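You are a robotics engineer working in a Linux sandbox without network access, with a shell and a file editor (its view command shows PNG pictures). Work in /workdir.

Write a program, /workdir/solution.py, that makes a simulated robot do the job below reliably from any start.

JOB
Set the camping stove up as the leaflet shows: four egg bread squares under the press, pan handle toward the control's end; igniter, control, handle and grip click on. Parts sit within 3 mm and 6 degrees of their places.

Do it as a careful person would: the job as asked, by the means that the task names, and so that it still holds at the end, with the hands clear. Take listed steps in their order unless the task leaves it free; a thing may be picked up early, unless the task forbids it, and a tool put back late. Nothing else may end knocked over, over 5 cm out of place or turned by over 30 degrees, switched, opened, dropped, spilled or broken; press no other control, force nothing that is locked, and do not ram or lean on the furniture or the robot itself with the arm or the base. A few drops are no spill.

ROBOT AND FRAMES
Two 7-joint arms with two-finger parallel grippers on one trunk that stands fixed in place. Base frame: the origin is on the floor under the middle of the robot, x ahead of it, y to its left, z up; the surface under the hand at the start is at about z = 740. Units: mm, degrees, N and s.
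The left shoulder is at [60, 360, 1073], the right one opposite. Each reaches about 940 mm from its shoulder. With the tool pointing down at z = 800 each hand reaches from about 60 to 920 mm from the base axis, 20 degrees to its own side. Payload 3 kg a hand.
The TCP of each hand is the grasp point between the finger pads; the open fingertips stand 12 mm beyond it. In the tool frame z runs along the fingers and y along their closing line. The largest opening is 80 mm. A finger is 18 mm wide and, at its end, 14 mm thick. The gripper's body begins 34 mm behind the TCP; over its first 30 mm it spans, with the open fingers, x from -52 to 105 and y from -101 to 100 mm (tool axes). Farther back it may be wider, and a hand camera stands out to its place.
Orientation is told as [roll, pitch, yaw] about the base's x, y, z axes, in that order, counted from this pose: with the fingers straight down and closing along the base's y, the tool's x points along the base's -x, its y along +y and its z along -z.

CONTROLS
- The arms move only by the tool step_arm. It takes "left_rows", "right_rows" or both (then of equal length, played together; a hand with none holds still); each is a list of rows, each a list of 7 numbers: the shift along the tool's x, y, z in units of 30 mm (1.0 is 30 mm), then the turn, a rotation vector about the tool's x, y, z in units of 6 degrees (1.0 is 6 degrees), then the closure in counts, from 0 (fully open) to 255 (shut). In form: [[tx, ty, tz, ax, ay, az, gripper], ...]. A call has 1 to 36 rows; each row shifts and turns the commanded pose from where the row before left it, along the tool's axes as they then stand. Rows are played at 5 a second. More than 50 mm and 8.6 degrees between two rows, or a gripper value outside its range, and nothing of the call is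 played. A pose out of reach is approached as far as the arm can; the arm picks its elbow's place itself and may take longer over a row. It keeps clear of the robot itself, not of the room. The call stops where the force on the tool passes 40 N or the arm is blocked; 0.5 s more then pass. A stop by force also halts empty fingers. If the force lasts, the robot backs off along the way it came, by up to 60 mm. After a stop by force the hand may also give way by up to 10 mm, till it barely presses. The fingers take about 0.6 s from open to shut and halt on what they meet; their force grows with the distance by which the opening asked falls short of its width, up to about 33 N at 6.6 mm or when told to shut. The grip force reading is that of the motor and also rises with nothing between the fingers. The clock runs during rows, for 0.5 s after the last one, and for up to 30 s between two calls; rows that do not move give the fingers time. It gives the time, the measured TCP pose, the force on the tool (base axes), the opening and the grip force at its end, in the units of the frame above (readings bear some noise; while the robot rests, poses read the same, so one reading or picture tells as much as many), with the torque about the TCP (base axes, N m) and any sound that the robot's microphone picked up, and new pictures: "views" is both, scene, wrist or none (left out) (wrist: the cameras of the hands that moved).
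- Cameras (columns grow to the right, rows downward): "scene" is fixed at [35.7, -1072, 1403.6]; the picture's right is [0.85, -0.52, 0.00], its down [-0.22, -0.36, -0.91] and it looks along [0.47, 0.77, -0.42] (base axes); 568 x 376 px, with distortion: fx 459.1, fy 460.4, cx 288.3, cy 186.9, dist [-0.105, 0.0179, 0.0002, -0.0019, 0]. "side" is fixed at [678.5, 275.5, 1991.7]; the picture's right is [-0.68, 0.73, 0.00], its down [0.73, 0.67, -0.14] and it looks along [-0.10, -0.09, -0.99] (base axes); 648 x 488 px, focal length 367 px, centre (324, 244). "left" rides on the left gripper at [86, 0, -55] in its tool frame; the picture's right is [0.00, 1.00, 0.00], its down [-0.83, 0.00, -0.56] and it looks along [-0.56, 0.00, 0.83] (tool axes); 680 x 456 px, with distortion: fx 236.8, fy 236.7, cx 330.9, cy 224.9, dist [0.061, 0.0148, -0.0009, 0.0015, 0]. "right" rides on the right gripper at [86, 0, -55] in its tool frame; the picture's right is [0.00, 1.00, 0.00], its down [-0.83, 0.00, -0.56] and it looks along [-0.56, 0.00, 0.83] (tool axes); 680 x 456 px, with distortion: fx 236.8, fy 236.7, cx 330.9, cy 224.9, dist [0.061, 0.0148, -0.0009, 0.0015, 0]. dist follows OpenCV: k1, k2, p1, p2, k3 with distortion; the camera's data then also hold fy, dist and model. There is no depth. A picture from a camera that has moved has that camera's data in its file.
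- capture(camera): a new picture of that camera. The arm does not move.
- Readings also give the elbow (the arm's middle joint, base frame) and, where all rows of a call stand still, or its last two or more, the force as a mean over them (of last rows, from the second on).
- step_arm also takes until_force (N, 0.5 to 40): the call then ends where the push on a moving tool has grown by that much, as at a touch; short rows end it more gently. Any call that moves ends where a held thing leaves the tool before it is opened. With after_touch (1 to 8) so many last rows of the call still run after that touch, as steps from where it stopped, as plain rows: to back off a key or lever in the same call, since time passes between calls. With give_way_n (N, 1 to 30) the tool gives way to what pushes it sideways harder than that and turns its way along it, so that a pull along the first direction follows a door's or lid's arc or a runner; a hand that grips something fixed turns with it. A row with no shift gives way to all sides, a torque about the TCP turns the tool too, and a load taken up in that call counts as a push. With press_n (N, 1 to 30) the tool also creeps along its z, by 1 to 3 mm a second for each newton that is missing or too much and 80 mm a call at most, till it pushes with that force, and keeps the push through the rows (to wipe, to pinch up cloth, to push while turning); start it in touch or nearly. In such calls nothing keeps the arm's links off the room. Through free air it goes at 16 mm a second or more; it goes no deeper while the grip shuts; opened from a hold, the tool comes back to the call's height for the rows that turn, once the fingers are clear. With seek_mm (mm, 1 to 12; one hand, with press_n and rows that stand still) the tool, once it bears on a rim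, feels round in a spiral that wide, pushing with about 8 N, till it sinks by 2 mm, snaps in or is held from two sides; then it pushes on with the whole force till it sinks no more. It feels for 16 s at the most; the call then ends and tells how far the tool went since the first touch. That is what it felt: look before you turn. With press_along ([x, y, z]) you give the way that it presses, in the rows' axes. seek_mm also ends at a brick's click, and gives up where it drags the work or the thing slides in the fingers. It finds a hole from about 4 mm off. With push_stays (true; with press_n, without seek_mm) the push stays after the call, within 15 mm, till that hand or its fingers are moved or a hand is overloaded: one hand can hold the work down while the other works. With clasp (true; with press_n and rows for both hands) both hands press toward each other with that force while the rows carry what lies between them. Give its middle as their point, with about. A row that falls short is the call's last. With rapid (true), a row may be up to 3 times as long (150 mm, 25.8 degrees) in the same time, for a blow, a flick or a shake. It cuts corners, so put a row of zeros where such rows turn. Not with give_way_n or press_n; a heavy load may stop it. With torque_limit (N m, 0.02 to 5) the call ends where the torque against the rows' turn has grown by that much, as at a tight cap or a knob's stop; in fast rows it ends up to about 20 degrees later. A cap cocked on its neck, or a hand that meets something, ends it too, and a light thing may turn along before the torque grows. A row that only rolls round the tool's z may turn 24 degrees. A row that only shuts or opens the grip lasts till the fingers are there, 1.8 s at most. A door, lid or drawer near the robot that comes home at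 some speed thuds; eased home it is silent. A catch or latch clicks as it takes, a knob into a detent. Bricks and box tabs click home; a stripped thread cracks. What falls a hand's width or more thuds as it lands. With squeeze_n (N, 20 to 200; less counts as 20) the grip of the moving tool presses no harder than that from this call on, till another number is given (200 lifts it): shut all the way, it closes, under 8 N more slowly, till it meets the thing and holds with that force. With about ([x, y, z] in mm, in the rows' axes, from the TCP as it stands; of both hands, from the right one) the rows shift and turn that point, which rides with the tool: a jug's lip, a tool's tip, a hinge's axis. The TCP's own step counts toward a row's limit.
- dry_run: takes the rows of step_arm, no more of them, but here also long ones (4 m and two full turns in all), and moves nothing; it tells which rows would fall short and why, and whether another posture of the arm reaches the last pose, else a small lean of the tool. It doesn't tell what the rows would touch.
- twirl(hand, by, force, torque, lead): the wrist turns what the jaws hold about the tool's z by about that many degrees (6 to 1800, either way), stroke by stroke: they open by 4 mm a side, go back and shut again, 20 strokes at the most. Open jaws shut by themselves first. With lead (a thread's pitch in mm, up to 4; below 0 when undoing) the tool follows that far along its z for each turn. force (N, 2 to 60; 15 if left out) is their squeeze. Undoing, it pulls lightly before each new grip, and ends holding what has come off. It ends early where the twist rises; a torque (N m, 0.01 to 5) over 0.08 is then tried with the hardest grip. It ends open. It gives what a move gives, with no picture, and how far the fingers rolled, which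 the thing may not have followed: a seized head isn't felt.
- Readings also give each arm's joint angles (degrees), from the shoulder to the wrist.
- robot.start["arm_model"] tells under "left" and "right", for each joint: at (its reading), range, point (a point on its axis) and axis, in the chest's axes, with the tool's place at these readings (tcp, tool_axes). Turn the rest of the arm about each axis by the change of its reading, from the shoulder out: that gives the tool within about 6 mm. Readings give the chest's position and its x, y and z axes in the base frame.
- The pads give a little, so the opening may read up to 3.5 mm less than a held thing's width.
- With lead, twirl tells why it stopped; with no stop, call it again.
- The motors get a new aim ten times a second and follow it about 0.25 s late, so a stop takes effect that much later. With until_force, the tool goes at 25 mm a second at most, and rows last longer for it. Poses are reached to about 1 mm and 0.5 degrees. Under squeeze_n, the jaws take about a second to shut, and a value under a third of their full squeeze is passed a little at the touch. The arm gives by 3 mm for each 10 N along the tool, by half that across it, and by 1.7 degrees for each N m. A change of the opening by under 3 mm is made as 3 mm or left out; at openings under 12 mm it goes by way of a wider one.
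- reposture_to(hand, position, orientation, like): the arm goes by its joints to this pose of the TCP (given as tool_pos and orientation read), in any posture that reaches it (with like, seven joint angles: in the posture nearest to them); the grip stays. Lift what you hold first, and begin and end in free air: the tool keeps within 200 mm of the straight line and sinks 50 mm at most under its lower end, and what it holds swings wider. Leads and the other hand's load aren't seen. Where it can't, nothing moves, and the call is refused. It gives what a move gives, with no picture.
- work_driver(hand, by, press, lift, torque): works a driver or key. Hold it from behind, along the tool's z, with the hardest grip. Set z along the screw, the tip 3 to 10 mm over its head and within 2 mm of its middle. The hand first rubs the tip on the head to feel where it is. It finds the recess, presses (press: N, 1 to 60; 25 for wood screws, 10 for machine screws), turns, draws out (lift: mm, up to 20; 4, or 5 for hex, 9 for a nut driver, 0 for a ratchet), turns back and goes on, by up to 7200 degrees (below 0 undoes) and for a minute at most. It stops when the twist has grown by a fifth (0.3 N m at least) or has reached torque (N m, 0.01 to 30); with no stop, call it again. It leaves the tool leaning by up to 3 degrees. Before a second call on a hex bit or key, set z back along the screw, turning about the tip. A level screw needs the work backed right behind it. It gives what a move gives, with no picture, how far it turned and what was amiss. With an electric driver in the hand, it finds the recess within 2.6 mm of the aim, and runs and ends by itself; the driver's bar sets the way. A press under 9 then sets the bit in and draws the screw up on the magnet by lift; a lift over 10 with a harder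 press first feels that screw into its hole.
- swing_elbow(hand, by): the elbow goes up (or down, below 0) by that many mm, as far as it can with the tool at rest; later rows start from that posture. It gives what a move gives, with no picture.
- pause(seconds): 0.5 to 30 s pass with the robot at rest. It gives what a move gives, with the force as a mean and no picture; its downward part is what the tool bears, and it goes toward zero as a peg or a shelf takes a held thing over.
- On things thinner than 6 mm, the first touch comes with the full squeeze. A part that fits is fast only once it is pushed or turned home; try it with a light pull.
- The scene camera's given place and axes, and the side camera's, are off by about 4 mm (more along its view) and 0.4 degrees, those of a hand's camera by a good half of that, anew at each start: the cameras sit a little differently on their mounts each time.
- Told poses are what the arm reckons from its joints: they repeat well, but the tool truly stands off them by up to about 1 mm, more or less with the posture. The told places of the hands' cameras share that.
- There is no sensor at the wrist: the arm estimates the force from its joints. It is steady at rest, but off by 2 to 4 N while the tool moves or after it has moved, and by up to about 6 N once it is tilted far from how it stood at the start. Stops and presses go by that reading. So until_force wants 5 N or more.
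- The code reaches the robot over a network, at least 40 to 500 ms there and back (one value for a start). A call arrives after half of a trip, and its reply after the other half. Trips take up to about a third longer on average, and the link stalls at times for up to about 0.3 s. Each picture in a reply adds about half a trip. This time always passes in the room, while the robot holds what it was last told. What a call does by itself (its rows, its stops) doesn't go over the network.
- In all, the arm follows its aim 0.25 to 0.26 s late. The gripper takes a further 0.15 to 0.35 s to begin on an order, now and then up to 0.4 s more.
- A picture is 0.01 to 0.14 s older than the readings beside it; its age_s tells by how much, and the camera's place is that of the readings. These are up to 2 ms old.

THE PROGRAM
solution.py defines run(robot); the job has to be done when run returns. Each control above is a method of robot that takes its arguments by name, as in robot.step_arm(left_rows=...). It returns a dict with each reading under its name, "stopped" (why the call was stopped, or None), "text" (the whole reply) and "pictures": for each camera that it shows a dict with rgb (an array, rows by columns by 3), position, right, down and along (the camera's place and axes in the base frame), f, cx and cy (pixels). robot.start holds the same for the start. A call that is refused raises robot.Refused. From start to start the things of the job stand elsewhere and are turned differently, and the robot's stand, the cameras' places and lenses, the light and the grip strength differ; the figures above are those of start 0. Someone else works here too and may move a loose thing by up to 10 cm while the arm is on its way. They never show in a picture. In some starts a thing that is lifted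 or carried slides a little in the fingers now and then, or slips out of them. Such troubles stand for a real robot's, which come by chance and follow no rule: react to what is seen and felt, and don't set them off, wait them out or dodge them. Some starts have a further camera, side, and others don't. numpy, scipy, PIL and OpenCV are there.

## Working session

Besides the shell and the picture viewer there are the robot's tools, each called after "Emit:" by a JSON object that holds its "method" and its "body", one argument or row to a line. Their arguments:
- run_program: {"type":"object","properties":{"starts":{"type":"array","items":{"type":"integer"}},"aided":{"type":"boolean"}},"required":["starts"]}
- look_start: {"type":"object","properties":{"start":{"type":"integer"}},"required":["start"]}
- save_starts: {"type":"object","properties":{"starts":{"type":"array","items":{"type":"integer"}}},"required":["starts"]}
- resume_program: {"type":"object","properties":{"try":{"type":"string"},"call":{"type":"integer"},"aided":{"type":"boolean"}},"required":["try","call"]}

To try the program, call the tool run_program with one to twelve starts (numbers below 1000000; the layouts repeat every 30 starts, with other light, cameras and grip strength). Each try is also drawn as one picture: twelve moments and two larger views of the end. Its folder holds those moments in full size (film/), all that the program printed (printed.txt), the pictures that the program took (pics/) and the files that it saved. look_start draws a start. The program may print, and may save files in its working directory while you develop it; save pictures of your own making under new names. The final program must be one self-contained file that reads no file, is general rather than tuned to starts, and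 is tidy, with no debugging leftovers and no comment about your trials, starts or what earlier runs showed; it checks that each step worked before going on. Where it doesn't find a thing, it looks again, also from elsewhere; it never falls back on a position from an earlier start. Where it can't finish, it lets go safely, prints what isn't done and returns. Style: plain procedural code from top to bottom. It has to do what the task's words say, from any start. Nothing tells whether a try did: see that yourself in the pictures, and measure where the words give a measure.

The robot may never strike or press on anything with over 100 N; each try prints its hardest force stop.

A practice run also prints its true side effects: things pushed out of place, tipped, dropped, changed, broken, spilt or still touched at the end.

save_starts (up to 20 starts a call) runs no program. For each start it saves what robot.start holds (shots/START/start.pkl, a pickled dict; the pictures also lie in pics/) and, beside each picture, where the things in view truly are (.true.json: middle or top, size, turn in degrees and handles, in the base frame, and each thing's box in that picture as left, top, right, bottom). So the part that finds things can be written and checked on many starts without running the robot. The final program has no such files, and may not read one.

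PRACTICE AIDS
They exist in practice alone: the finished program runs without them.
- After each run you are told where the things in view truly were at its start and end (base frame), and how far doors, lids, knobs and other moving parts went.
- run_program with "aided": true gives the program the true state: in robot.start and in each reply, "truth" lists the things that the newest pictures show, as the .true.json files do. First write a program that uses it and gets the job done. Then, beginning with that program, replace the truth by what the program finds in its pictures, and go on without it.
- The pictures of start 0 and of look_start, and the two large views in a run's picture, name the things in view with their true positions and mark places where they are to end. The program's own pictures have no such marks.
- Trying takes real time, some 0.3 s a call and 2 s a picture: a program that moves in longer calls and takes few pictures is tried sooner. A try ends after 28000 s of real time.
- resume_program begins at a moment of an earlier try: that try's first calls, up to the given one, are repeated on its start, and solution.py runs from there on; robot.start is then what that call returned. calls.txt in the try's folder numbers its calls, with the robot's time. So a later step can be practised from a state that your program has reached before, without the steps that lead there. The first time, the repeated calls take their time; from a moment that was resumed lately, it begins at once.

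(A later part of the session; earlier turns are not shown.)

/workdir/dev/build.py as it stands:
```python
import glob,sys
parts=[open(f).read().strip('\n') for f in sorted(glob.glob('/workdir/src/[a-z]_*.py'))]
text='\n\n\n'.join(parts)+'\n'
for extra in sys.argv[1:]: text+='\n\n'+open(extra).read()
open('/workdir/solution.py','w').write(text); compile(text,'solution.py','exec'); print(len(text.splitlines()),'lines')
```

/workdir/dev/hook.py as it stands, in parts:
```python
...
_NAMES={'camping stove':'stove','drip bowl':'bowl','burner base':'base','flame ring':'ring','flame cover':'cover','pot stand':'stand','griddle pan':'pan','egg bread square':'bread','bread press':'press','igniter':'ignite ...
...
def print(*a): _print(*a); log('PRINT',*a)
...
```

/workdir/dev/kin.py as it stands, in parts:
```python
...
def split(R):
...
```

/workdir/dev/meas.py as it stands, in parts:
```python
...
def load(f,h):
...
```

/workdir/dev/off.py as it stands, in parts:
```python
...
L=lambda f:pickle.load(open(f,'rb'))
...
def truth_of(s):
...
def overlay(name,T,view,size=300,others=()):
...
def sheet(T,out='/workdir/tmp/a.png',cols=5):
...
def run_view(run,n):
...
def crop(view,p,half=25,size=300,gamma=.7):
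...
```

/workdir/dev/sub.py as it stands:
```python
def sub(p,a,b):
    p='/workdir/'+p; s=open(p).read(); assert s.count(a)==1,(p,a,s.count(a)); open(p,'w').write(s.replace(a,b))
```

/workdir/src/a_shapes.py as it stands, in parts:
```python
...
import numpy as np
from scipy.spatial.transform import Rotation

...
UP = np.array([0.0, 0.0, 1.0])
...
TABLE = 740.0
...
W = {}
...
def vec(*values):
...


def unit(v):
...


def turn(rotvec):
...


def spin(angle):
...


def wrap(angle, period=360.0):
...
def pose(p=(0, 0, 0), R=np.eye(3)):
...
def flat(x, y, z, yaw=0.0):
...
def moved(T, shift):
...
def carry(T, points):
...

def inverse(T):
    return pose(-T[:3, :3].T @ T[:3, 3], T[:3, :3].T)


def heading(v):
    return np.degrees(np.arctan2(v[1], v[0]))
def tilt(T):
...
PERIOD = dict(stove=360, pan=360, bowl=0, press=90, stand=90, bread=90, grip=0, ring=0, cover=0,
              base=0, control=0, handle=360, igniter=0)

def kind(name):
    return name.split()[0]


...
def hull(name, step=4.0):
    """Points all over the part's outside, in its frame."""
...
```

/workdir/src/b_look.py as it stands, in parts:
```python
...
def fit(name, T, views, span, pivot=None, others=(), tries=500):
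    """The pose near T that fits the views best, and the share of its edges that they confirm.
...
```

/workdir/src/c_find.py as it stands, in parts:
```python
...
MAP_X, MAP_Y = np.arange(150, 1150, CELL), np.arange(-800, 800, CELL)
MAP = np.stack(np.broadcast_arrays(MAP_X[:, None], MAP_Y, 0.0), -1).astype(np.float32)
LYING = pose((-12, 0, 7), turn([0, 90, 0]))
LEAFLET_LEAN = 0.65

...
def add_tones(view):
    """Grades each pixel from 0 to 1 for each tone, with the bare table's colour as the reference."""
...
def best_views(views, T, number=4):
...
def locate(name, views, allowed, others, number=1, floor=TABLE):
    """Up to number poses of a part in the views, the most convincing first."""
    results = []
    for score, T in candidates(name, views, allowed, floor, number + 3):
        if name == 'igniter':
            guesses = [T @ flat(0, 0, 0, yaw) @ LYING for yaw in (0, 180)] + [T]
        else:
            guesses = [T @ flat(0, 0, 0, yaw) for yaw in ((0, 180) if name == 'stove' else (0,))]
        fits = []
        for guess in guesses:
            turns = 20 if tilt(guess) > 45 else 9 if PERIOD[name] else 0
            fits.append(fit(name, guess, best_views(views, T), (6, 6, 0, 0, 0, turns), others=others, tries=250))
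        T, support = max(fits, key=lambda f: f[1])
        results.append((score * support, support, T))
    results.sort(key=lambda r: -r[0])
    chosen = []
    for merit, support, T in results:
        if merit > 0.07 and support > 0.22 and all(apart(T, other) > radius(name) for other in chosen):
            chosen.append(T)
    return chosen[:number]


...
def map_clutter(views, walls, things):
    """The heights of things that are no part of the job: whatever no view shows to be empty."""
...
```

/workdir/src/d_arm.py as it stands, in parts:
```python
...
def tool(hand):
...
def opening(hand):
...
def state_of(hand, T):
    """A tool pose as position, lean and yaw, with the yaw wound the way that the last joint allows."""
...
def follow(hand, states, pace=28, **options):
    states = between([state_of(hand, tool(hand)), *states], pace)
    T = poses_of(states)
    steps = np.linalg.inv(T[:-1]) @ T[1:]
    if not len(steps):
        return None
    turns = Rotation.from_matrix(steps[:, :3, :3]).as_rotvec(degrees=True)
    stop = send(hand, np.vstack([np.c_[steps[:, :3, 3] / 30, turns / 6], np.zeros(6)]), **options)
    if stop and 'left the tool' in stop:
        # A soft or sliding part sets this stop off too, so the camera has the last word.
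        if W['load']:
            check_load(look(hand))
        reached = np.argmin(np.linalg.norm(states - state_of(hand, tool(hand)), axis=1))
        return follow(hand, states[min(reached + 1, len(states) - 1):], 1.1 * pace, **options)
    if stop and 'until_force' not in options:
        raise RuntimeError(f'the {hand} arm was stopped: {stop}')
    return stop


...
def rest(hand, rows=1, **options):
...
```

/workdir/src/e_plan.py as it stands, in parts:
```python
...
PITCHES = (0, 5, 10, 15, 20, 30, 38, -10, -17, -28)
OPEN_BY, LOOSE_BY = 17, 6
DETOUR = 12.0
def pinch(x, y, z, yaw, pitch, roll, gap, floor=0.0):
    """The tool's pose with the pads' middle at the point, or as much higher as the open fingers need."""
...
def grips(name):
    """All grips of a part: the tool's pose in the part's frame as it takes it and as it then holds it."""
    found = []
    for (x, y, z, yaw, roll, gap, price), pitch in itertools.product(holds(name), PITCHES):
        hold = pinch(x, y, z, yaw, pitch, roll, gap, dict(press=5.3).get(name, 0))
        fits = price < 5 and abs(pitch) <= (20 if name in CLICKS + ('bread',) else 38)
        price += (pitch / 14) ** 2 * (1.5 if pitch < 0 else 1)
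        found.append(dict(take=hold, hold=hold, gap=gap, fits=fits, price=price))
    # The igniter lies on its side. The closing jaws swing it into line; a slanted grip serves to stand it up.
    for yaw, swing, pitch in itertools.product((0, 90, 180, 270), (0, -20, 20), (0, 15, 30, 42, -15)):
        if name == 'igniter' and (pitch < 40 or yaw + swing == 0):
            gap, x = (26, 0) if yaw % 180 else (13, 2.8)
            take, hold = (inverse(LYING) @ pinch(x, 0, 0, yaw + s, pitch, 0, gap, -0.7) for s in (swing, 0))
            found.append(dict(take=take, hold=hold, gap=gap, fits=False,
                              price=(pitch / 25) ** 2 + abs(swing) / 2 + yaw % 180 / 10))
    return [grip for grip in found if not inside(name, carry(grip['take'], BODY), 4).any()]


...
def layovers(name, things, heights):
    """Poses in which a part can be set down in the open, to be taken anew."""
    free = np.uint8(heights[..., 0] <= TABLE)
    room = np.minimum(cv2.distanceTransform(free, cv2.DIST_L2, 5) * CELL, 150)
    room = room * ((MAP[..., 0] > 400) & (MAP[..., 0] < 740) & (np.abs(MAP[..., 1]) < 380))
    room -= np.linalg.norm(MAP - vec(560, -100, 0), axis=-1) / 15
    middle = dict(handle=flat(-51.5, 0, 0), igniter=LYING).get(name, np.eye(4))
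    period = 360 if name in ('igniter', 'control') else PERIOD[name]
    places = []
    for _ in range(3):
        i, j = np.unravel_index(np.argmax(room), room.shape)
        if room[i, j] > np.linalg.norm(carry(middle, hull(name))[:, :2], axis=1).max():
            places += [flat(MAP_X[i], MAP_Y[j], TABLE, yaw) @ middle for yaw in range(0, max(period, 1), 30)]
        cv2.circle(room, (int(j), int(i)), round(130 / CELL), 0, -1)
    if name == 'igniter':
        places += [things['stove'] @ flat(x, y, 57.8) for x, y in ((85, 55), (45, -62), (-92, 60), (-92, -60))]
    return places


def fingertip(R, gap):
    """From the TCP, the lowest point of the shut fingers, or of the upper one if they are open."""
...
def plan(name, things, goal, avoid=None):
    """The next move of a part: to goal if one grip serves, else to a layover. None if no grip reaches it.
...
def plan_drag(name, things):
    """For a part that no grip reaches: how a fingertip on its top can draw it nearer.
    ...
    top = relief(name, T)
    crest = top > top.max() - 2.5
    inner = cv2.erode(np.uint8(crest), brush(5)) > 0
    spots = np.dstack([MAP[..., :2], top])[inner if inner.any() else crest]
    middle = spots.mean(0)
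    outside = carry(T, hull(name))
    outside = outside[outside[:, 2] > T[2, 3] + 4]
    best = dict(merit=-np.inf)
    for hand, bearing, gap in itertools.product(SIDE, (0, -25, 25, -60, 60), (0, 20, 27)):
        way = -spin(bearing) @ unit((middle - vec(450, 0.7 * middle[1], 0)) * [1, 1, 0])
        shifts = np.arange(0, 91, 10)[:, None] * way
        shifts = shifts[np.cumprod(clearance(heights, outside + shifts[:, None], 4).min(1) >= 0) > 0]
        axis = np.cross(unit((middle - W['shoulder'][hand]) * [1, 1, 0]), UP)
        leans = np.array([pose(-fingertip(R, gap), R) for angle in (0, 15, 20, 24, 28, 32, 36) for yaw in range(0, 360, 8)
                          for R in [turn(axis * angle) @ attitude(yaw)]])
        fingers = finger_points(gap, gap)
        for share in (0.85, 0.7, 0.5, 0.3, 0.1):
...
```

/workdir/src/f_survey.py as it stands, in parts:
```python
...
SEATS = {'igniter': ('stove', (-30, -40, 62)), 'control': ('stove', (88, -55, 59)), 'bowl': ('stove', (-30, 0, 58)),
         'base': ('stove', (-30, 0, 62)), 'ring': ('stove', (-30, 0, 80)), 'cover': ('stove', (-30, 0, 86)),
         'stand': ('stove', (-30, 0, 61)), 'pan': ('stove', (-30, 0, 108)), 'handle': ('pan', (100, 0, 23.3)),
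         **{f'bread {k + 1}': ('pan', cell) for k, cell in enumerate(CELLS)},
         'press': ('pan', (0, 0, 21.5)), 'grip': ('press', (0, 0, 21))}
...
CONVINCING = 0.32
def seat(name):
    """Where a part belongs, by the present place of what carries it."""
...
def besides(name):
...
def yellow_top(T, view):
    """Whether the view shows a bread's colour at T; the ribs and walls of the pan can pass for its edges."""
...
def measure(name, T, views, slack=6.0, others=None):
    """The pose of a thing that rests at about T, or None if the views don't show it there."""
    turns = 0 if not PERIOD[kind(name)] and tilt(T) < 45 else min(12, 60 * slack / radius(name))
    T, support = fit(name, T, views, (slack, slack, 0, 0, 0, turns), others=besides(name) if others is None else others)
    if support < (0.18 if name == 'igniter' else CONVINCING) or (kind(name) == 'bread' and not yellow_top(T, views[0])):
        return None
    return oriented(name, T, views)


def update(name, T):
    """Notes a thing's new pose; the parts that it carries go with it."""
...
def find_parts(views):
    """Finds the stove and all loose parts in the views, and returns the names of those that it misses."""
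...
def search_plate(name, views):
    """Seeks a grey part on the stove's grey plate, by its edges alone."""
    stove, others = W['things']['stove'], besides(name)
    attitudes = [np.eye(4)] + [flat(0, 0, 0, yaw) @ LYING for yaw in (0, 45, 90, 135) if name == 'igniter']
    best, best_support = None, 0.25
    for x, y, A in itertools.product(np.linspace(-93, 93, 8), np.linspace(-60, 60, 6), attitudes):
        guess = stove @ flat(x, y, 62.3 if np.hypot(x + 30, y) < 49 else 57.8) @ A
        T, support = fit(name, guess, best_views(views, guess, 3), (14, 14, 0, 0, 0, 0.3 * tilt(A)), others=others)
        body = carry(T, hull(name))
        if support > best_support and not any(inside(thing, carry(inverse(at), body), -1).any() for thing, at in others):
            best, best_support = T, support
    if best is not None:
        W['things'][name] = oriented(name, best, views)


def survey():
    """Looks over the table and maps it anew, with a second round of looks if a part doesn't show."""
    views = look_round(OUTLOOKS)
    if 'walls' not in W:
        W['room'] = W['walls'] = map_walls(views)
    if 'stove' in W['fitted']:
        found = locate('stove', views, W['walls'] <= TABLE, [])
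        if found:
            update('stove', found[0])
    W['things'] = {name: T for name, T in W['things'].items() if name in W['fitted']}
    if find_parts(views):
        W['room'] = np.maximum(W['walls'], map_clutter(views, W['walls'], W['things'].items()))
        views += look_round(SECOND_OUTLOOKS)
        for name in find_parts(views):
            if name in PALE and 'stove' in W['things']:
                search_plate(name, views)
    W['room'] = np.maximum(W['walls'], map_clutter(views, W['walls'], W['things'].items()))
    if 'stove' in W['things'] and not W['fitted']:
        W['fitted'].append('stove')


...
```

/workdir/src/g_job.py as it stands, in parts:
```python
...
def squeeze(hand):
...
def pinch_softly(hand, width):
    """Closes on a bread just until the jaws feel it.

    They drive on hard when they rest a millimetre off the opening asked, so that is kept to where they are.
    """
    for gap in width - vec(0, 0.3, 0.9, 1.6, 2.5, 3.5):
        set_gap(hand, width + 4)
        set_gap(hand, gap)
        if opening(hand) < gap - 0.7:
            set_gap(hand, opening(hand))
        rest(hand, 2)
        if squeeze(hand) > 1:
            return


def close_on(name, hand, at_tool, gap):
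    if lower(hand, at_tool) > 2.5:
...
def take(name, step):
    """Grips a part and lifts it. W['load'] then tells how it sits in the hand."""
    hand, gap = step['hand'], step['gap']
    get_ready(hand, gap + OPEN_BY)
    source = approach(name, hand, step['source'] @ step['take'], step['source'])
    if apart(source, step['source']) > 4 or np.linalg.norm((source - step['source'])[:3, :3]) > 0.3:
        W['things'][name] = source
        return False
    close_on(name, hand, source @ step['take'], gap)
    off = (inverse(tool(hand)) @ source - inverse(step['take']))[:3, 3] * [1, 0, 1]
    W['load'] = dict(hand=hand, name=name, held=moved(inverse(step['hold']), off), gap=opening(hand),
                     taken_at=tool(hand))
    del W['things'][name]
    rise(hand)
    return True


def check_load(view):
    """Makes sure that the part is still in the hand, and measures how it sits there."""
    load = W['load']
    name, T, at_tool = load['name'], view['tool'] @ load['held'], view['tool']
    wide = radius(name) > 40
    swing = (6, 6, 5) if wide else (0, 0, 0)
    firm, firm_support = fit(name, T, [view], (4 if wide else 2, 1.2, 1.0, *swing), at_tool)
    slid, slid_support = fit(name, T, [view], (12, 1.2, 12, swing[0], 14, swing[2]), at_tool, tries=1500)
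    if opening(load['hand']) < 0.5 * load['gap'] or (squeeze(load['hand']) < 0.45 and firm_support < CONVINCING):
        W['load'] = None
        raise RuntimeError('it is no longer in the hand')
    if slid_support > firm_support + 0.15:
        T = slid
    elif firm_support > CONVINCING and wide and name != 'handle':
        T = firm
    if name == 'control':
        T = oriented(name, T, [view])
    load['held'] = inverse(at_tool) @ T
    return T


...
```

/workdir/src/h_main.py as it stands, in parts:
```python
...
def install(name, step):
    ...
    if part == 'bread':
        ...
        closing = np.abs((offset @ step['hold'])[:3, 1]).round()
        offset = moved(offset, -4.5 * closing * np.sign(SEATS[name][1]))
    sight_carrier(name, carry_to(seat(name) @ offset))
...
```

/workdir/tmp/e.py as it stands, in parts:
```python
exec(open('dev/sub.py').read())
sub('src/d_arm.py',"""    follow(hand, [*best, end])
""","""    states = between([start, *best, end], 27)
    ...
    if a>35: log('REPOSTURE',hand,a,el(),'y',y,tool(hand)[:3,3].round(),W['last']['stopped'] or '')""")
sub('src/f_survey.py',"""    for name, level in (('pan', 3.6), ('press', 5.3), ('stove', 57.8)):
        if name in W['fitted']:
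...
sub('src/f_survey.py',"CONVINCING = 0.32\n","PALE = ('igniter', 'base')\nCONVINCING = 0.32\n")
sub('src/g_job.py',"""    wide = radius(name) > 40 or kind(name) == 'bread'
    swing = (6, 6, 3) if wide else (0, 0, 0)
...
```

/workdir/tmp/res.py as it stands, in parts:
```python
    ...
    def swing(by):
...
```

```bash
cd /workdir && python3 - <<'E'
exec(open('dev/sub.py').read())
sub('src/a_shapes.py',"""def inverse(T):
    return pose(-T[:3, :3].T @ T[:3, 3], T[:3, :3].T)


""","")
sub('src/a_shapes.py',"from scipy.spatial","from numpy.linalg import inv as inverse\nfrom scipy.spatial")
sub('src/d_arm.py',"np.linalg.inv(T[:-1])","inverse(T[:-1])")
sub('src/g_job.py',"""        rest(hand, 2)
        if squeeze(hand) > 1:
            return
""","""        rest(hand, 2)
        first = squeeze(hand)
        rest(hand)
        if first + squeeze(hand) > 1.6:
            return
""")
sub('src/g_job.py',"""    firm, firm_support = fit(name, T, [view], (4 if wide else 2, 1.2, 1.0, *swing), at_tool)
    slid, slid_support = fit(name, T, [view], (12, 1.2, 12, swing[0], 14, swing[2]), at_tool, tries=1500)
    if opening(load['hand']) < 0.5 * load['gap'] or (squeeze(load['hand']) < 0.45 and firm_support < CONVINCING):
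        W['load'] = None
        raise RuntimeError('it is no longer in the hand')
    if slid_support > firm_support + 0.15:
        T = slid
    elif firm_support > CONVINCING and wide and name != 'handle':
        T = firm
""","""    squashed = at_tool @ np.diag([1, load['squash'], 1, 1]) @ load['held']
    firm, firm_support = fit(name, squashed, [view], (4 if wide else 2, 1.2, 1.0, *swing), at_tool)
    slid, slid_support = fit(name, squashed, [view], (12, 1.2, 12, swing[0], 14, swing[2]), at_tool, tries=1500)
    unseen = max(firm_support, slid_support) < CONVINCING
    if opening(load['hand']) < 0.5 * load['gap'] or (squeeze(load['hand']) < 0.45 and unseen):
        W['load'] = None
        raise RuntimeError('it is no longer in the hand')
    if slid_support > firm_support + 0.15:
        T = slid @ inverse(squashed) @ T
    elif firm_support > CONVINCING and wide and name != 'handle':
        T = firm
""")
sub('src/g_job.py',"""                     taken_at=tool(hand))""","""                     taken_at=tool(hand), squash=min(opening(hand) / (gap + 0.6), 1) if kind(name) == 'bread' else 1)""")
sub('src/f_survey.py',"""    if 'stove' in W['fitted']:
        found = locate('stove', views, W['walls'] <= TABLE, [])
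        if found:
            update('stove', found[0])
    W['things'] = {name: T for name, T in W['things'].items() if name in W['fitted']}
""","""    W['things'] = {name: T for name, T in W['things'].items() if name in W['fitted']}
    if 'stove' in W['fitted']:
        follow_stove(views)
""")
sub('src/f_survey.py',"""def survey():""","""def follow_stove(views):
    \"\"\"Measures the stove with the parts that it bears, and seeks it nearby if it has been moved.\"\"\"
    T = W['things']['stove']
    seen = measure('stove', T, best_views(views, T), 10)
    if seen is None:
        nearby = np.linalg.norm(MAP[..., :2] - T[:2, 3], axis=-1) < 150
        seen = next(iter(locate('stove', views, nearby, [])), None)
    if seen is None:
        raise RuntimeError('the stove is no longer where it was')
    update('stove', seen)


def survey():""")
sub('src/h_main.py',"""        offset = moved(offset, -4.5 * closing * np.sign(SEATS[name][1]))""","""        offset = moved(offset, -(0.6 + 3.9 * closing) * np.sign(SEATS[name][1]) * [1, 1, 0])""")
E
cat > tmp/b2.py <<'E'
exec(open('/workdir/dev/off.py').read())
for run in ('30_0','30_1','27_6'):
  r,st=run.split('_')
  for f in sorted(glob.glob(f'/workdir/runs/{int(r):03d}_start{st}/v*.pkl')):
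    p=L(f)
    if p['load'] and kind(p['load']['name'])=='bread':
        v=run_view(run,int(f[-7:-4])); ld=v['load']; gap=62 if ld['gap']>55 else 48.6; out=[]
        for sq in (1,min(ld['gap']/(gap+0.6),1)):
            T=v['tool']@np.diag([1,sq,1,1])@ld['held']
            a,sa=fit('bread',T,[v],(2,1.2,1,0,0,0),v['tool']); b,sb=fit('bread',T,[v],(12,1.2,12,0,14,0),v['tool'],tries=1500)
            out.append(f"sq{sq:.2f} {sa:.2f} {sb:.2f} {(inverse(v['tool'])@b-inverse(v['tool'])@T)[:3,3].round(1)}")
        print(run,v['n'],ld['gap'],*out)
# loaded stove in the surveys
for run,n0,n1 in (('30_0',77,83),('30_0',29,35)):
    w=L(glob.glob(f'/workdir/runs/030_start0/w0{n1+6}.pkl')[0]); views=[run_view(run,n) for n in range(n0,n1+1)]
    th={k:T for k,T in views[0]['things'].items() if k in w['fitted']}; T=th['stove']
    r,s=fit('stove',T,best_views(views,T),(10,10,0,0,0,4),others=[t for t in th.items() if t[0]!='stove']); print(list(th),s,r[:3,3]-T[:3,3])
    for d in ((40,0,0),(0,60,0),(-25,30,0)): print('  ',fit('stove',moved(T,d),best_views(views,T),(10,10,0,0,0,4),others=[(k,moved(A,d)) for k,A in th.items() if k!='stove'])[1])
v=run_view('30_0',28); sheet([crop(v,(873,-254,754),30,400)]+[crop(run_view('30_0',n),(873,-254,754),30,400) for n in (34,41)],cols=3)
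E
ls runs/030_start0/w*; python3 tmp/b2.py
```

```text
runs/030_start0/w007.pkl
runs/030_start0/w026.pkl
runs/030_start0/w041.pkl
runs/030_start0/w089.pkl
30_0 19 50.6 sq1.00 0.30 0.47 [-5.8  0.1  3. ] sq1.00 0.30 0.47 [-5.8  0.1  3. ]
30_0 66 49.0 sq1.00 0.54 0.54 [-0.4 -0.   0.6] sq1.00 0.54 0.54 [-0.2 -0.   0.4]
30_0 70 48.6 sq1.00 0.38 0.37 [ 2.8  0.2 10.6] sq0.99 0.38 0.39 [ 1.7 -0.2 11.3]
30_0 74 46.4 sq1.00 0.27 0.51 [-3.1  0.1  3.4] sq0.94 0.47 0.52 [1.2 0.  0.8]
30_0 91 47.0 sq1.00 0.27 0.40 [-6.3 -0.2  3.9] sq0.96 0.34 0.37 [-4.2  0.2  2.7]
30_1 21 60.3 sq1.00 0.58 0.57 [-1.9 -0.   1.3] sq0.96 0.61 0.59 [ 0.3  0.1 -0. ]
30_1 47 48.3 sq1.00 0.47 0.55 [-0.7  0.   1.8] sq0.98 0.50 0.55 [ 0.7 -0.   1. ]
30_1 51 46.8 sq1.00 0.37 0.54 [-4.1 -0.1  3.1] sq0.95 0.54 0.56 [-0.3  0.1  0.8]
30_1 55 47.1 sq1.00 0.51 0.61 [-2.3  0.   1.1] sq0.96 0.59 0.62 [ 0.9  0.  -0.7]
30_1 56 47.1 sq1.00 0.59 0.67 [-2.  -0.1  0.6] sq0.96 0.63 0.68 [ 1.  -0.  -1.2]
30_1 60 48.3 sq1.00 0.46 0.48 [-2.2 -0.1  1.6] sq0.98 0.46 0.48 [-0.1  0.   0.4]
27_6 35 48.3 sq1.00 0.50 0.49 [-0.9 -0.1  0.4] sq0.98 0.53 0.51 [ 0.1  0.  -0.3]
27_6 49 47.9 sq1.00 0.59 0.65 [-0.6 -0.   1.5] sq0.97 0.64 0.66 [1.4 0.  0.4]
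27_6 50 47.9 sq1.00 0.64 0.71 [-2.9 -0.3  0.7] sq0.97 0.71 0.71 [-0.9 -0.2 -0.5]
27_6 54 49.0 sq1.00 0.55 0.56 [ 1.   0.1 -0.1] sq1.00 0.56 0.55 [ 1.2  0.1 -0.4]
27_6 58 48.3 sq1.00 0.52 0.53 [ 0.5 -0.   0.1] sq0.98 0.51 0.53 [ 1.8 -0.  -0.8]
27_6 62 48.3 sq1.00 0.50 0.56 [-2.5  0.1  0.3] sq0.98 0.52 0.56 [-1.2  0.  -0.6]
['stove', 'igniter', 'control', 'bowl', 'base', 'ring', 'cover', 'stand', 'pan', 'handle', 'bread 1', 'bread 2'] 0.7735182265136265 [-0.36  0.2   0.  ]
   0.36083721196542934
   0.2631911289037852
   0.21790419396603505
['stove', 'igniter', 'control'] 0.6709870695757525 [-0.14  0.27  0.  ]
   0.28963873817636254
   0.21977342814189502
   0.08084287012336062
```

View /workdir/tmp/a.png

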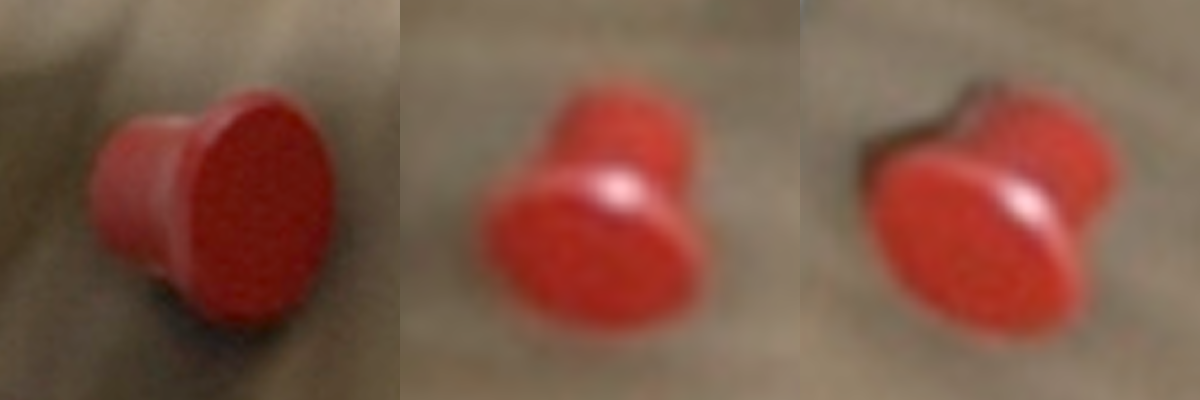

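```bash
cd /workdir && cat dev/sup.py | head -20; python3 dev/sup.py 30; grep -h "fit stove" runs/030*/log.txt runs/027_start6/log.txt | sed 's/.*s=\([0-9.]*\).*/\1/' | sort | tr '\n' ' '; echo; grep -h "fit pan" runs/030*/log.txt runs/027_start6/log.txt | sed 's/.*s=\([0-9.]*\).*/\1/' | sort | tr '\n' ' '
```

```text
import glob,re,sys,collections,numpy as np
good=collections.defaultdict(list); bad=collections.defaultdict(list)
for f in sorted(glob.glob('/workdir/runs/*/log.txt')):
    if int(f.split('/')[-2][:3])<int(sys.argv[1]): continue
    prev=''
    for l in open(f):
        m=re.search(r'fit (\w+).* s=(\S+) .*err \[\s*(\S+)\s+(\S+?)\s*\] z (\S+)',l)
        if ' load ' in l: prev=l.split()[0]+l.split()[2]
        if m and prev!=l.split()[0]+m[1]:
            e=np.hypot(float(m[3]),float(m[4])); (good if e<2.5 else bad)[m[1]].append((float(m[2]),round(e)))
for k in good: 
    g=sorted(s for s,_ in good[k]); print(k,len(g),'low',g[:5],'med',g[len(g)//2],'| bad',sorted(bad[k])[-6:])
igniter 8 low [0.19, 0.3, 0.3, 0.34, 0.49] med 0.49 | bad []
stove 32 low [0.45, 0.47, 0.5, 0.52, 0.53] med 0.68 | bad []
control 2 low [0.46, 0.48] med 0.48 | bad []
bread 25 low [0.6, 0.65, 0.66, 0.67, 0.68] med 0.71 | bad []
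grip 2 low [0.39, 0.51] med 0.51 | bad [(0.2, 21)]
bowl 5 low [0.54, 0.61, 0.64, 0.77, 0.79] med 0.64 | bad []
base 4 low [0.39, 0.43, 0.67, 0.68] med 0.67 | bad []
ring 4 low [0.62, 0.64, 0.64, 0.78] med 0.64 | bad []
cover 4 low [0.52, 0.56, 0.68, 0.69] med 0.68 | bad []
stand 4 low [0.58, 0.58, 0.61, 0.67] med 0.61 | bad []
pan 35 low [0.55, 0.55, 0.56, 0.57, 0.57] med 0.63 | bad [(0.07, 734), (0.08, 738)]
handle 5 low [0.51, 0.54, 0.57, 0.61, 0.61] med 0.57 | bad [(0.48, 4)]
press 4 low [0.65, 0.67, 0.81, 0.86] med 0.81 | bad []
0.45 0.47 0.50 0.52 0.53 0.55 0.56 0.58 0.60 0.61 0.62 0.62 0.63 0.63 0.64 0.65 0.66 0.66 0.66 0.66 0.66 0.67 0.68 0.68 0.68 0.68 0.69 0.69 0.69 0.70 0.70 0.70 0.71 0.71 0.71 0.72 0.73 0.73 0.73 0.73 0.73 0.73 0.73 0.74 0.74 0.75 0.76 0.78 0.82 
0.07 0.08 0.40 0.51 0.52 0.55 0.55 0.56 0.57 0.57 0.57 0.58 0.58 0.59 0.59 0.59 0.60 0.61 0.62 0.62 0.62 0.62 0.62 0.62 0.62 0.63 0.63 0.64 0.64 0.64 0.64 0.64 0.65 0.65 0.65 0.66 0.66 0.66 0.66 0.66 0.66 0.67 0.68 0.68 0.68 0.68 0.68 0.68 0.69 0.69 0.69 0.69 0.69 0.69 0.70 0.70 0.72 0.74 0.74 0.76 0.76 0.77 0.80 0.81 
```

```bash
cd /workdir && grep -n "LYING\|CONVINCING" src/*.py | cut -c1-150 && python3 - <<'E'
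exec(open('dev/sub.py').read())
sub('src/c_find.py',"LYING = pose((-12, 0, 7), turn([0, 90, 0]))\n","")
sub('src/a_shapes.py',"""

def kind(name):""","""
# How the parts rest that can lie on their side.
LYING = dict(igniter=pose((-12, 0, 7), turn([0, 90, 0])), grip=pose((-16, 0, 11.4), turn([0, 76, 0])))


def kind(name):""")
sub('src/c_find.py',"""        if name == 'igniter':
            guesses = [T @ flat(0, 0, 0, yaw) @ LYING for yaw in (0, 180)] + [T]
        else:
            guesses = [T @ flat(0, 0, 0, yaw) for yaw in ((0, 180) if name == 'stove' else (0,))]
""","""        guesses = [T @ flat(0, 0, 0, yaw) for yaw in ((0, 180) if name == 'stove' else (0,))]
        if name in LYING:
            guesses += [T @ flat(0, 0, 0, yaw) @ LYING[name] for yaw in range(0, 360, 180 if name == 'igniter' else 40)]
""")
sub('src/e_plan.py',"""    # The igniter lies on its side. The closing jaws swing it into line; a slanted grip serves to stand it up.
    for yaw, swing, pitch in itertools.product((0, 90, 180, 270), (0, -20, 20), (0, 15, 30, 42, -15)):
        if name == 'igniter' and (pitch < 40 or yaw + swing == 0):
            gap, x = (26, 0) if yaw % 180 else (13, 2.8)
            take, hold = (inverse(LYING) @ pinch(x, 0, 0, yaw + s, pitch, 0, gap, -0.7) for s in (swing, 0))
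""","""    # The closing jaws swing a lying part into line; a steep slant serves to stand it up.
    for (x, z, yaw, gap, steep), swing in itertools.product(LYING_HOLDS.get(name, ()), (0, -20, 20)):
        for pitch in (0, 15, 30, -15) + (() if swing else steep):
            take, hold = (inverse(LYING[name]) @ pinch(x, 0, z, yaw + s, pitch, 0, gap, -0.7) for s in (swing, 0))
""")
sub('src/e_plan.py',"""OPEN_BY, LOOSE_BY""","""# The ways to hold a lying part: x and z of the point between the pads, yaw, opening and further pitches.
LYING_HOLDS = dict(igniter=[(2.8, 0, 0, 13, (42,)), (2.8, 0, 180, 13, ()), (0, 0, 90, 26, ()), (0, 0, 270, 26, ())],
                   grip=[(4, 17, 0, 33, (47,)), (4, 17, 180, 33, ())])
OPEN_BY, LOOSE_BY""")
sub('src/e_plan.py',"""    middle = dict(handle=flat(-51.5, 0, 0), igniter=LYING).get(name, np.eye(4))
    period = 360 if name in ('igniter', 'control') else PERIOD[name]
    places = []
    for _ in range(3):
        i, j = np.unravel_index(np.argmax(room), room.shape)
        if room[i, j] > np.linalg.norm(carry(middle, hull(name))[:, :2], axis=1).max():
            places += [flat(MAP_X[i], MAP_Y[j], TABLE, yaw) @ middle for yaw in range(0, max(period, 1), 30)]
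""","""    middle = flat(-51.5 if name == 'handle' else 0, 0, 0)
    rests = [flat(0, 0, 0, yaw) @ middle for yaw in range(0, 360 if name == 'control' else max(PERIOD[name], 1), 30)]
    if tilt(things.get(name, middle)) > 45:
        rests += [flat(0, 0, 0, yaw) @ LYING[name] for yaw in range(0, 360, 30)]
    places = []
    for _ in range(3):
        i, j = np.unravel_index(np.argmax(room), room.shape)
        if room[i, j] > np.linalg.norm(carry(rests[-1], hull(name))[:, :2], axis=1).max():
            places += [flat(MAP_X[i], MAP_Y[j], TABLE) @ rest for rest in rests]
""")
sub('src/f_survey.py',"flat(0, 0, 0, yaw) @ LYING for yaw in (0, 45, 90, 135) if name == 'igniter']","flat(0, 0, 0, yaw) @ LYING[name] for yaw in (0, 45, 90, 135) if name in LYING]")
sub('src/f_survey.py',"""    if support < (0.18 if name == 'igniter' else CONVINCING) or (kind(name) == 'bread' and not yellow_top(T, views[0])):
        return None
""","""    if support < dict(igniter=0.16, stove=0.4).get(name, CONVINCING):
        return None
    if kind(name) == 'bread' and not yellow_top(T, views[0]):
        return None
""")
sub('src/f_survey.py',"""    seen = measure('stove', T, best_views(views, T), 10)
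    if seen is None:
        nearby = np.linalg.norm(MAP[..., :2] - T[:2, 3], axis=-1) < 150
        seen = next(iter(locate('stove', views, nearby, [])), None)
    if seen is None:
        raise RuntimeError('the stove is no longer where it was')
    update('stove', seen)
""","""    nearby = np.linalg.norm(MAP[..., :2] - T[:2, 3], axis=-1) < 150
    shifts = sorted(itertools.product(range(-100, 101, 25), range(-100, 101, 25), [0]), key=np.linalg.norm)
    for guess in [T] + locate('stove', views, nearby, []) + [moved(T, shift) for shift in shifts]:
        borne = [(name, guess @ inverse(T) @ at) for name, at in besides('stove')]
        seen, support = fit('stove', guess, best_views(views, guess), (13, 13, 0, 0, 0, 10), others=borne)
        if support > 0.5:
            return update('stove', seen)
    raise RuntimeError('the stove is no longer where it was')
""")
E
cat > tmp/b3.py <<'E'
exec(open('/workdir/dev/off.py').read())
w=L('/workdir/runs/030_start0/w041.pkl'); W.update(w); views=[run_view('30_0',n) for n in range(29,36)]
for v in views: add_tones(v)
W['things']={k:T for k,T in w['things'].items() if k in w['fitted']}
t=time.time(); follow_stove(views); print(time.time()-t); print(find_parts(views)); print(time.time()-t)
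T=W['things']['grip']; print(T[:3,3],tilt(T),heading(T[:3,2]))
W['room']=np.maximum(W['walls'],map_clutter(views,W['walls'],W['things'].items()))
v=run_view('30_0',28); T2=measure('grip',T,[v]); print(T2[:3,3]-T[:3,3], fit('grip',T2,[v],(3,3,3,5,5,5))[1])
sheet([overlay('grip',T2,v,400)]+[overlay('grip',T,u,400) for u in best_views(views,T,2)],cols=3)
for k in range(4):
    t=time.time(); s=plan('grip',W['things'],seat('grip'))
    if s is None: print('none',plan_drag('grip',W['things'])); break
    print(s['hand'],s['final'],s['cost'],state_of(s['hand'],s['source']@s['take']),state_of(s['hand'],s['target']@s['hold']),tilt(s['target']),time.time()-t)
    W['things']['grip']=s['target']
    if s['final']: break
E
python3 tmp/b3.py
```

```text
src/c_find.py:6:LYING = pose((-12, 0, 7), turn([0, 90, 0]))
src/c_find.py:134:            guesses = [T @ flat(0, 0, 0, yaw) @ LYING for yaw in (0, 180)] + [T]
src/e_plan.py:55:            take, hold = (inverse(LYING) @ pinch(x, 0, 0, yaw + s, pitch, 0, gap, -0.7) for s in (swing, 0))
src/e_plan.py:89:    middle = dict(handle=flat(-51.5, 0, 0), igniter=LYING).get(name, np.eye(4))
src/f_survey.py:17:CONVINCING = 0.32
src/f_survey.py:83:    if support < (0.18 if name == 'igniter' else CONVINCING) or (kind(name) == 'bread' and not yellow_top(T, views[0])):
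src/f_survey.py:132:    attitudes = [np.eye(4)] + [flat(0, 0, 0, yaw) @ LYING for yaw in (0, 45, 90, 135) if name == 'igniter']
src/g_job.py:92:    unseen = max(firm_support, slid_support) < CONVINCING
src/g_job.py:98:    elif firm_support > CONVINCING and wide and name != 'handle':
2.395461082458496
[]
11.661734819412231
[ 884.65 -257.27  751.4 ] 76.0 170.01811217185366
[-0.68  1.74  0.  ] 0.4175374993225748
none {'merit': np.float64(28.265063509461907), 'hand': 'right', 'gap': 0, 'start': array([[   0.95,   -0.2 ,    0.26,  873.27],
       [  -0.21,   -0.98,    0.03, -240.75],
       [   0.24,   -0.09,   -0.97,  788.67],
       [   0.  ,    0.  ,    0.  ,    1.  ]]), 'shift': array([-88.5 ,  16.35,   0.  ])}
```

View /workdir/tmp/a.png

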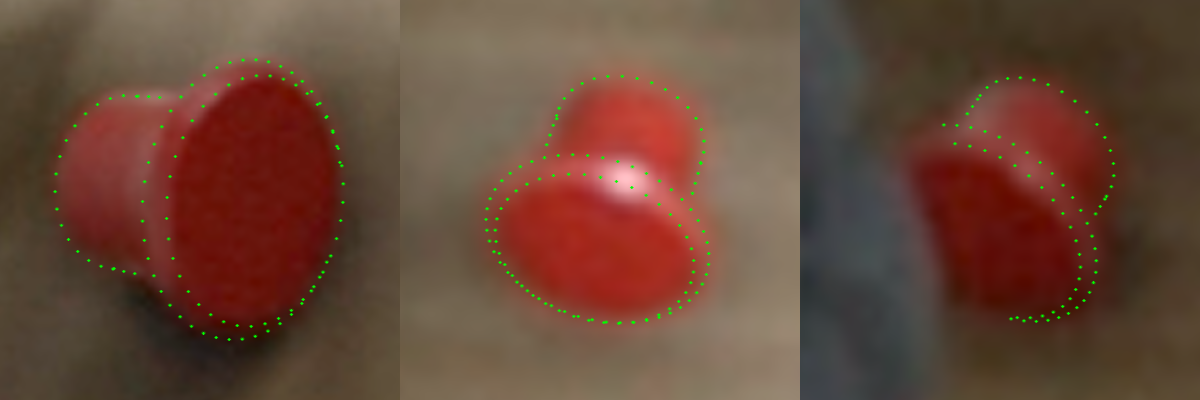

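```bash
cd /workdir && python3 - <<'E'
exec(open('dev/sub.py').read())
sub('src/e_plan.py',"grip=[(4, 17, 0, 33, (47,)), (4, 17, 180, 33, ())])","grip=[(4, 17, 0, 33, (47,)), (4, 17, 180, 33, ()), (-3, 17, 90, 27, ()), (-3, 17, 270, 27, ())])")
E
cat > tmp/b4.py <<'E'
exec(open('/workdir/dev/off.py').read())
w=L('/workdir/runs/030_start0/w026.pkl'); W.update(w); T0=W['things']['grip']; print(T0[:3,3])
for d in (0,10,20,30,40,50,60,70):
    W['things']['grip']=moved(T0,d*vec(-.985,.165,0)); s=plan('grip',W['things'],seat('grip'))
    if s is None: s=plan_drag('grip',W['things']); tip=s['start'][:3,3]+fingertip(s['start'][:3,:3],s['gap']); print(d,'drag',s['gap'],state_of(s['hand'],s['start']),s['shift'],'behind',(tip-W['things']['grip'][:3,3])@-unit(s['shift']))
    else: print(d,s['hand'],s['final'],s['cost'],state_of(s['hand'],s['source']@s['take']))
W['things']['grip']=flat(872,-254,740,170)@LYING['grip']
for k in range(4):
    t=time.time(); s=plan('grip',W['things'],seat('grip'))
    if s is None: print('none'); break
    print(s['hand'],s['final'],s['cost'],state_of(s['hand'],s['source']@s['take']),state_of(s['hand'],s['target']@s['hold']),tilt(s['target']),time.time()-t)
    W['things']['grip']=s['target']
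    if s['final']: break
E
python3 tmp/b4.py
```

```text
[ 932.32 -267.41  740.  ]
0 drag 27 [ 921.06 -280.64  772.35    2.54  -23.87  -72.  ] [-78.91  13.13   0.  ] behind 2.6622545411375533
10 drag 27 [ 912.44 -259.39  771.76    2.61  -23.86  -88.  ] [-69.02  11.66   0.  ] behind 7.718459707027103
20 drag 27 [ 903.24 -265.84  772.67    2.25  -19.87  -88.  ] [-78.86  13.48   0.  ] behind 7.428272601802309
30 drag 27 [ 894.08 -267.65  774.1     1.73  -14.9   -80.  ] [-88.67  15.4    0.  ] behind 7.561880952218263
40 right False 32.06058471633127 [ 892.21 -261.68  762.24   16.99  -13.87 -105.  ]
50 right False 27.255243180365053 [ 882.36 -260.03  762.24   16.99  -13.87 -105.  ]
60 right False 24.29402787584709 [ 872.75 -258.03  761.92   10.     -9.    -90.  ]
70 right True 4.408658281449059 [ 863.1  -256.85  761.82   19.32   -5.18 -105.  ]
none
```

```bash
cd /workdir && python3 - <<'E'
exec(open('dev/sub.py').read())
sub('src/e_plan.py',"(0, 20, 27))","(0, 20, 27, 32))")
E
sed -i 's/^for d in (0,10,20,30,40,50,60,70)/for d in (-10,0,10,20)/; s/flat(872,-254,740,170)/flat(850,-254,740,170)/' tmp/b4.py; python3 tmp/b4.py
```

```text
[ 932.32 -267.41  740.  ]Traceback (most recent call last):
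  File "/workdir/tmp/b4.py", line 5, in <module>
    if s is None: s=plan_drag('grip',W['things']); tip=s['start'][:3,3]+fingertip(s['start'][:3,:3],s['gap']); print(d,'drag',s['gap'],state_of(s['hand'],s['start']),s['shift'],'behind',(tip-W['things']['grip'][:3,3])@-unit(s['shift']))
                                                       ~^^^^^^^^^
TypeError: 'NoneType' object is not subscriptable
```

```bash
cd /workdir && sed -i 's/^for d in (-10,0,10,20)/for d in (-6,-3,0,10,20)/; s/s=plan_drag(.grip.,W\[.things.\]); tip/s=plan_drag("grip",W["things"]) or dict(start=np.eye(4),gap=0,shift=UP); tip/' tmp/b4.py; python3 tmp/b4.py; python3 - <<'E'
exec(open('/workdir/dev/off.py').read())
for s in range(20):
    out=[]
    for n,T in truth_of(s):
        r=min(np.linalg.norm(T[:3,3]+10*UP-vec(60,y,1073)) for y in(360,-360))
        if r>880: out.append(f'{n}{T[:2,3].round()} r{r:.0f}')
    print(s,*out)
E
```

```text
[ 932.32 -267.41  740.  ]
-6 drag 32 [ 928.56 -278.92  770.13    2.91  -27.85  -72.  ] [-48.15 -13.48   0.  ] behind 7.439322603454553
-3 drag 32 [ 922.27 -279.51  770.72    2.52  -23.87  -80.  ] [-78.93  13.06   0.  ] behind 4.59939440259836
0 drag 32 [ 922.27 -279.52  770.72    2.54  -23.87  -80.  ] [-78.91  13.13   0.  ] behind 7.594435243419321
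10 drag 32 [ 911.12 -270.62  771.82    2.17  -19.88  -80.  ] [-78.88  13.32   0.  ] behind 7.718459707040885
20 drag 27 [ 903.24 -265.84  772.67    2.25  -19.87  -88.  ] [-78.86  13.48   0.  ] behind 7.428272601802309
right False 43.54062010648894 [ 852.82 -255.29  759.9    14.77   -2.6  -100.  ] [ 403.28 -374.5   759.9     0.     15.     -0.  ] 76.0 1.2779977321624756
right False 19.641364258886945 [ 402.5  -383.69  759.05   47.     -0.    -90.  ] [ 526.98 -181.97  763.38   -7.51   28.01  195.  ] 0.0 1.3046364784240723
right True 1.142975211479468 [ 525.45 -182.24  761.95   -5.      8.66   30.  ] [632.86  69.62 912.45   7.21   6.93 -46.11] 0.0 0.3795652389526367
0 press[911. 309.] r912 grip[ 934. -266.] r937
1 stand[894. 412.] r896
2 control[ 933. -282.] r934
3 grip[ 892. -299.] r895
4 cover[ 935. -267.] r937 stand[910. 535.] r926
5 stand[906. 537.] r923 bread[810.  11.] r888 control[ 865. -199.] r882
6
7 stand[891. 420.] r894 bread[804.  -1.] r887 press[867. 215.] r881
8
9 press[917. 258.] r922
10 handle[ 922. -252.] r926
11 stand[871. 483.] r882
12 bread[811.  -7.] r890 press[898. 246.] r905
13
14 stand[901. 451.] r905 bread[806.  -4.] r887
15 press[909. 205.] r921
16
17 bread[805.   9.] r885 igniter[ 878. -203.] r893
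18 stand[915. 477.] r921 press[919. 268.] r922 control[816.  -3.] r896
19 stand[880. 510.] r894
```

```bash
cd /workdir && ls runs/030_start1 | grep -v pkl; ls runs/030_start1/film runs/030_start1/pics | head -24; tail -3 runs/030_start1/calls.txt | cut -c1-200; du -sh runs; df -h . | tail -1
```

```text
calls.txt
film
film.png
log.txt
pics
printed.txt
solution.py
runs/030_start1/film:
00_0s.png
01_36s.png
02_82s.png
03_123s.png
04_177s.png
05_248s.png
06_312s.png
07_433s.png
08_599s.png
09_740s.png
10_865s.png
11_996s.png

runs/030_start1/pics:
000_left.json
000_left.png
000_right.json
000_right.png
000_scene.json
000_scene.png
000_side.json
000_side.png
006_left.json
494 989.6 s step_arm
495 992.6 s step_arm
496 995.5 s step_arm
1.1G	runs
/dev/vda        252G  2.7G   79G   4% /
```

```bash
cd /workdir && cat >> dev/hook.py <<'E'
def _judge():
    if not W['last'].get('truth'): return
    seen={}
    for cam in('scene','side'):
        try: tr=W['robot'].capture(camera=cam)['truth']
        except Exception: continue
        for t in (tr['things'] if isinstance(tr,dict) else tr):
            if t['name'] in _NAMES: seen[t['name'],tuple(t['centre'])]=t
    P=[]
    for t in seen.values():
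        n=_NAMES[t['name']]; P.append((n,flat(*(vec(*t['centre'])-spin(t['yaw'])@{'stove':(0,7,0),'pan':(16.5,0,0),'handle':(51.5,0,0)}.get(n,(0,0,0))),t['yaw']),t['tilt']))
    S=next(T for n,T,_ in P if n=='stove'); Z=dict(bowl=805,base=813,ring=825,cover=833,stand=824,pan=864,bread=861,press=887,igniter=814,control=809,handle=878,grip=905); out=[]
    for n,T,ti in P:
        if n=='stove': continue
        m=inverse(S)@T; xy=m[:2,3]-dict(igniter=(-30,-40),control=(88,-55),handle=(70,0)).get(n,(-30,0))
        if n=='bread': xy=abs(xy)-37.6
        per=360 if n=='control' else PERIOD[n]; a=wrap(heading(m[:3,0]),per) if per else 0
        out.append(f"{n} {np.hypot(*xy):.1f}"+(f"/{a:.0f}" if per else '')+(f" dz{T[2,3]-Z[n]:.0f}" if abs(T[2,3]-Z[n])>1 else '')+(f" tilt{ti}" if ti>1 else ''))
    print('TRUE MISFIT',', '.join(out))
if 'run' in globals():
    _run2=run
    def run(robot):
        _run2(robot); _judge()
MAX_SURVEYS=5
E
python3 dev/build.py dev/hook.py
```

```text
1831 lines
```

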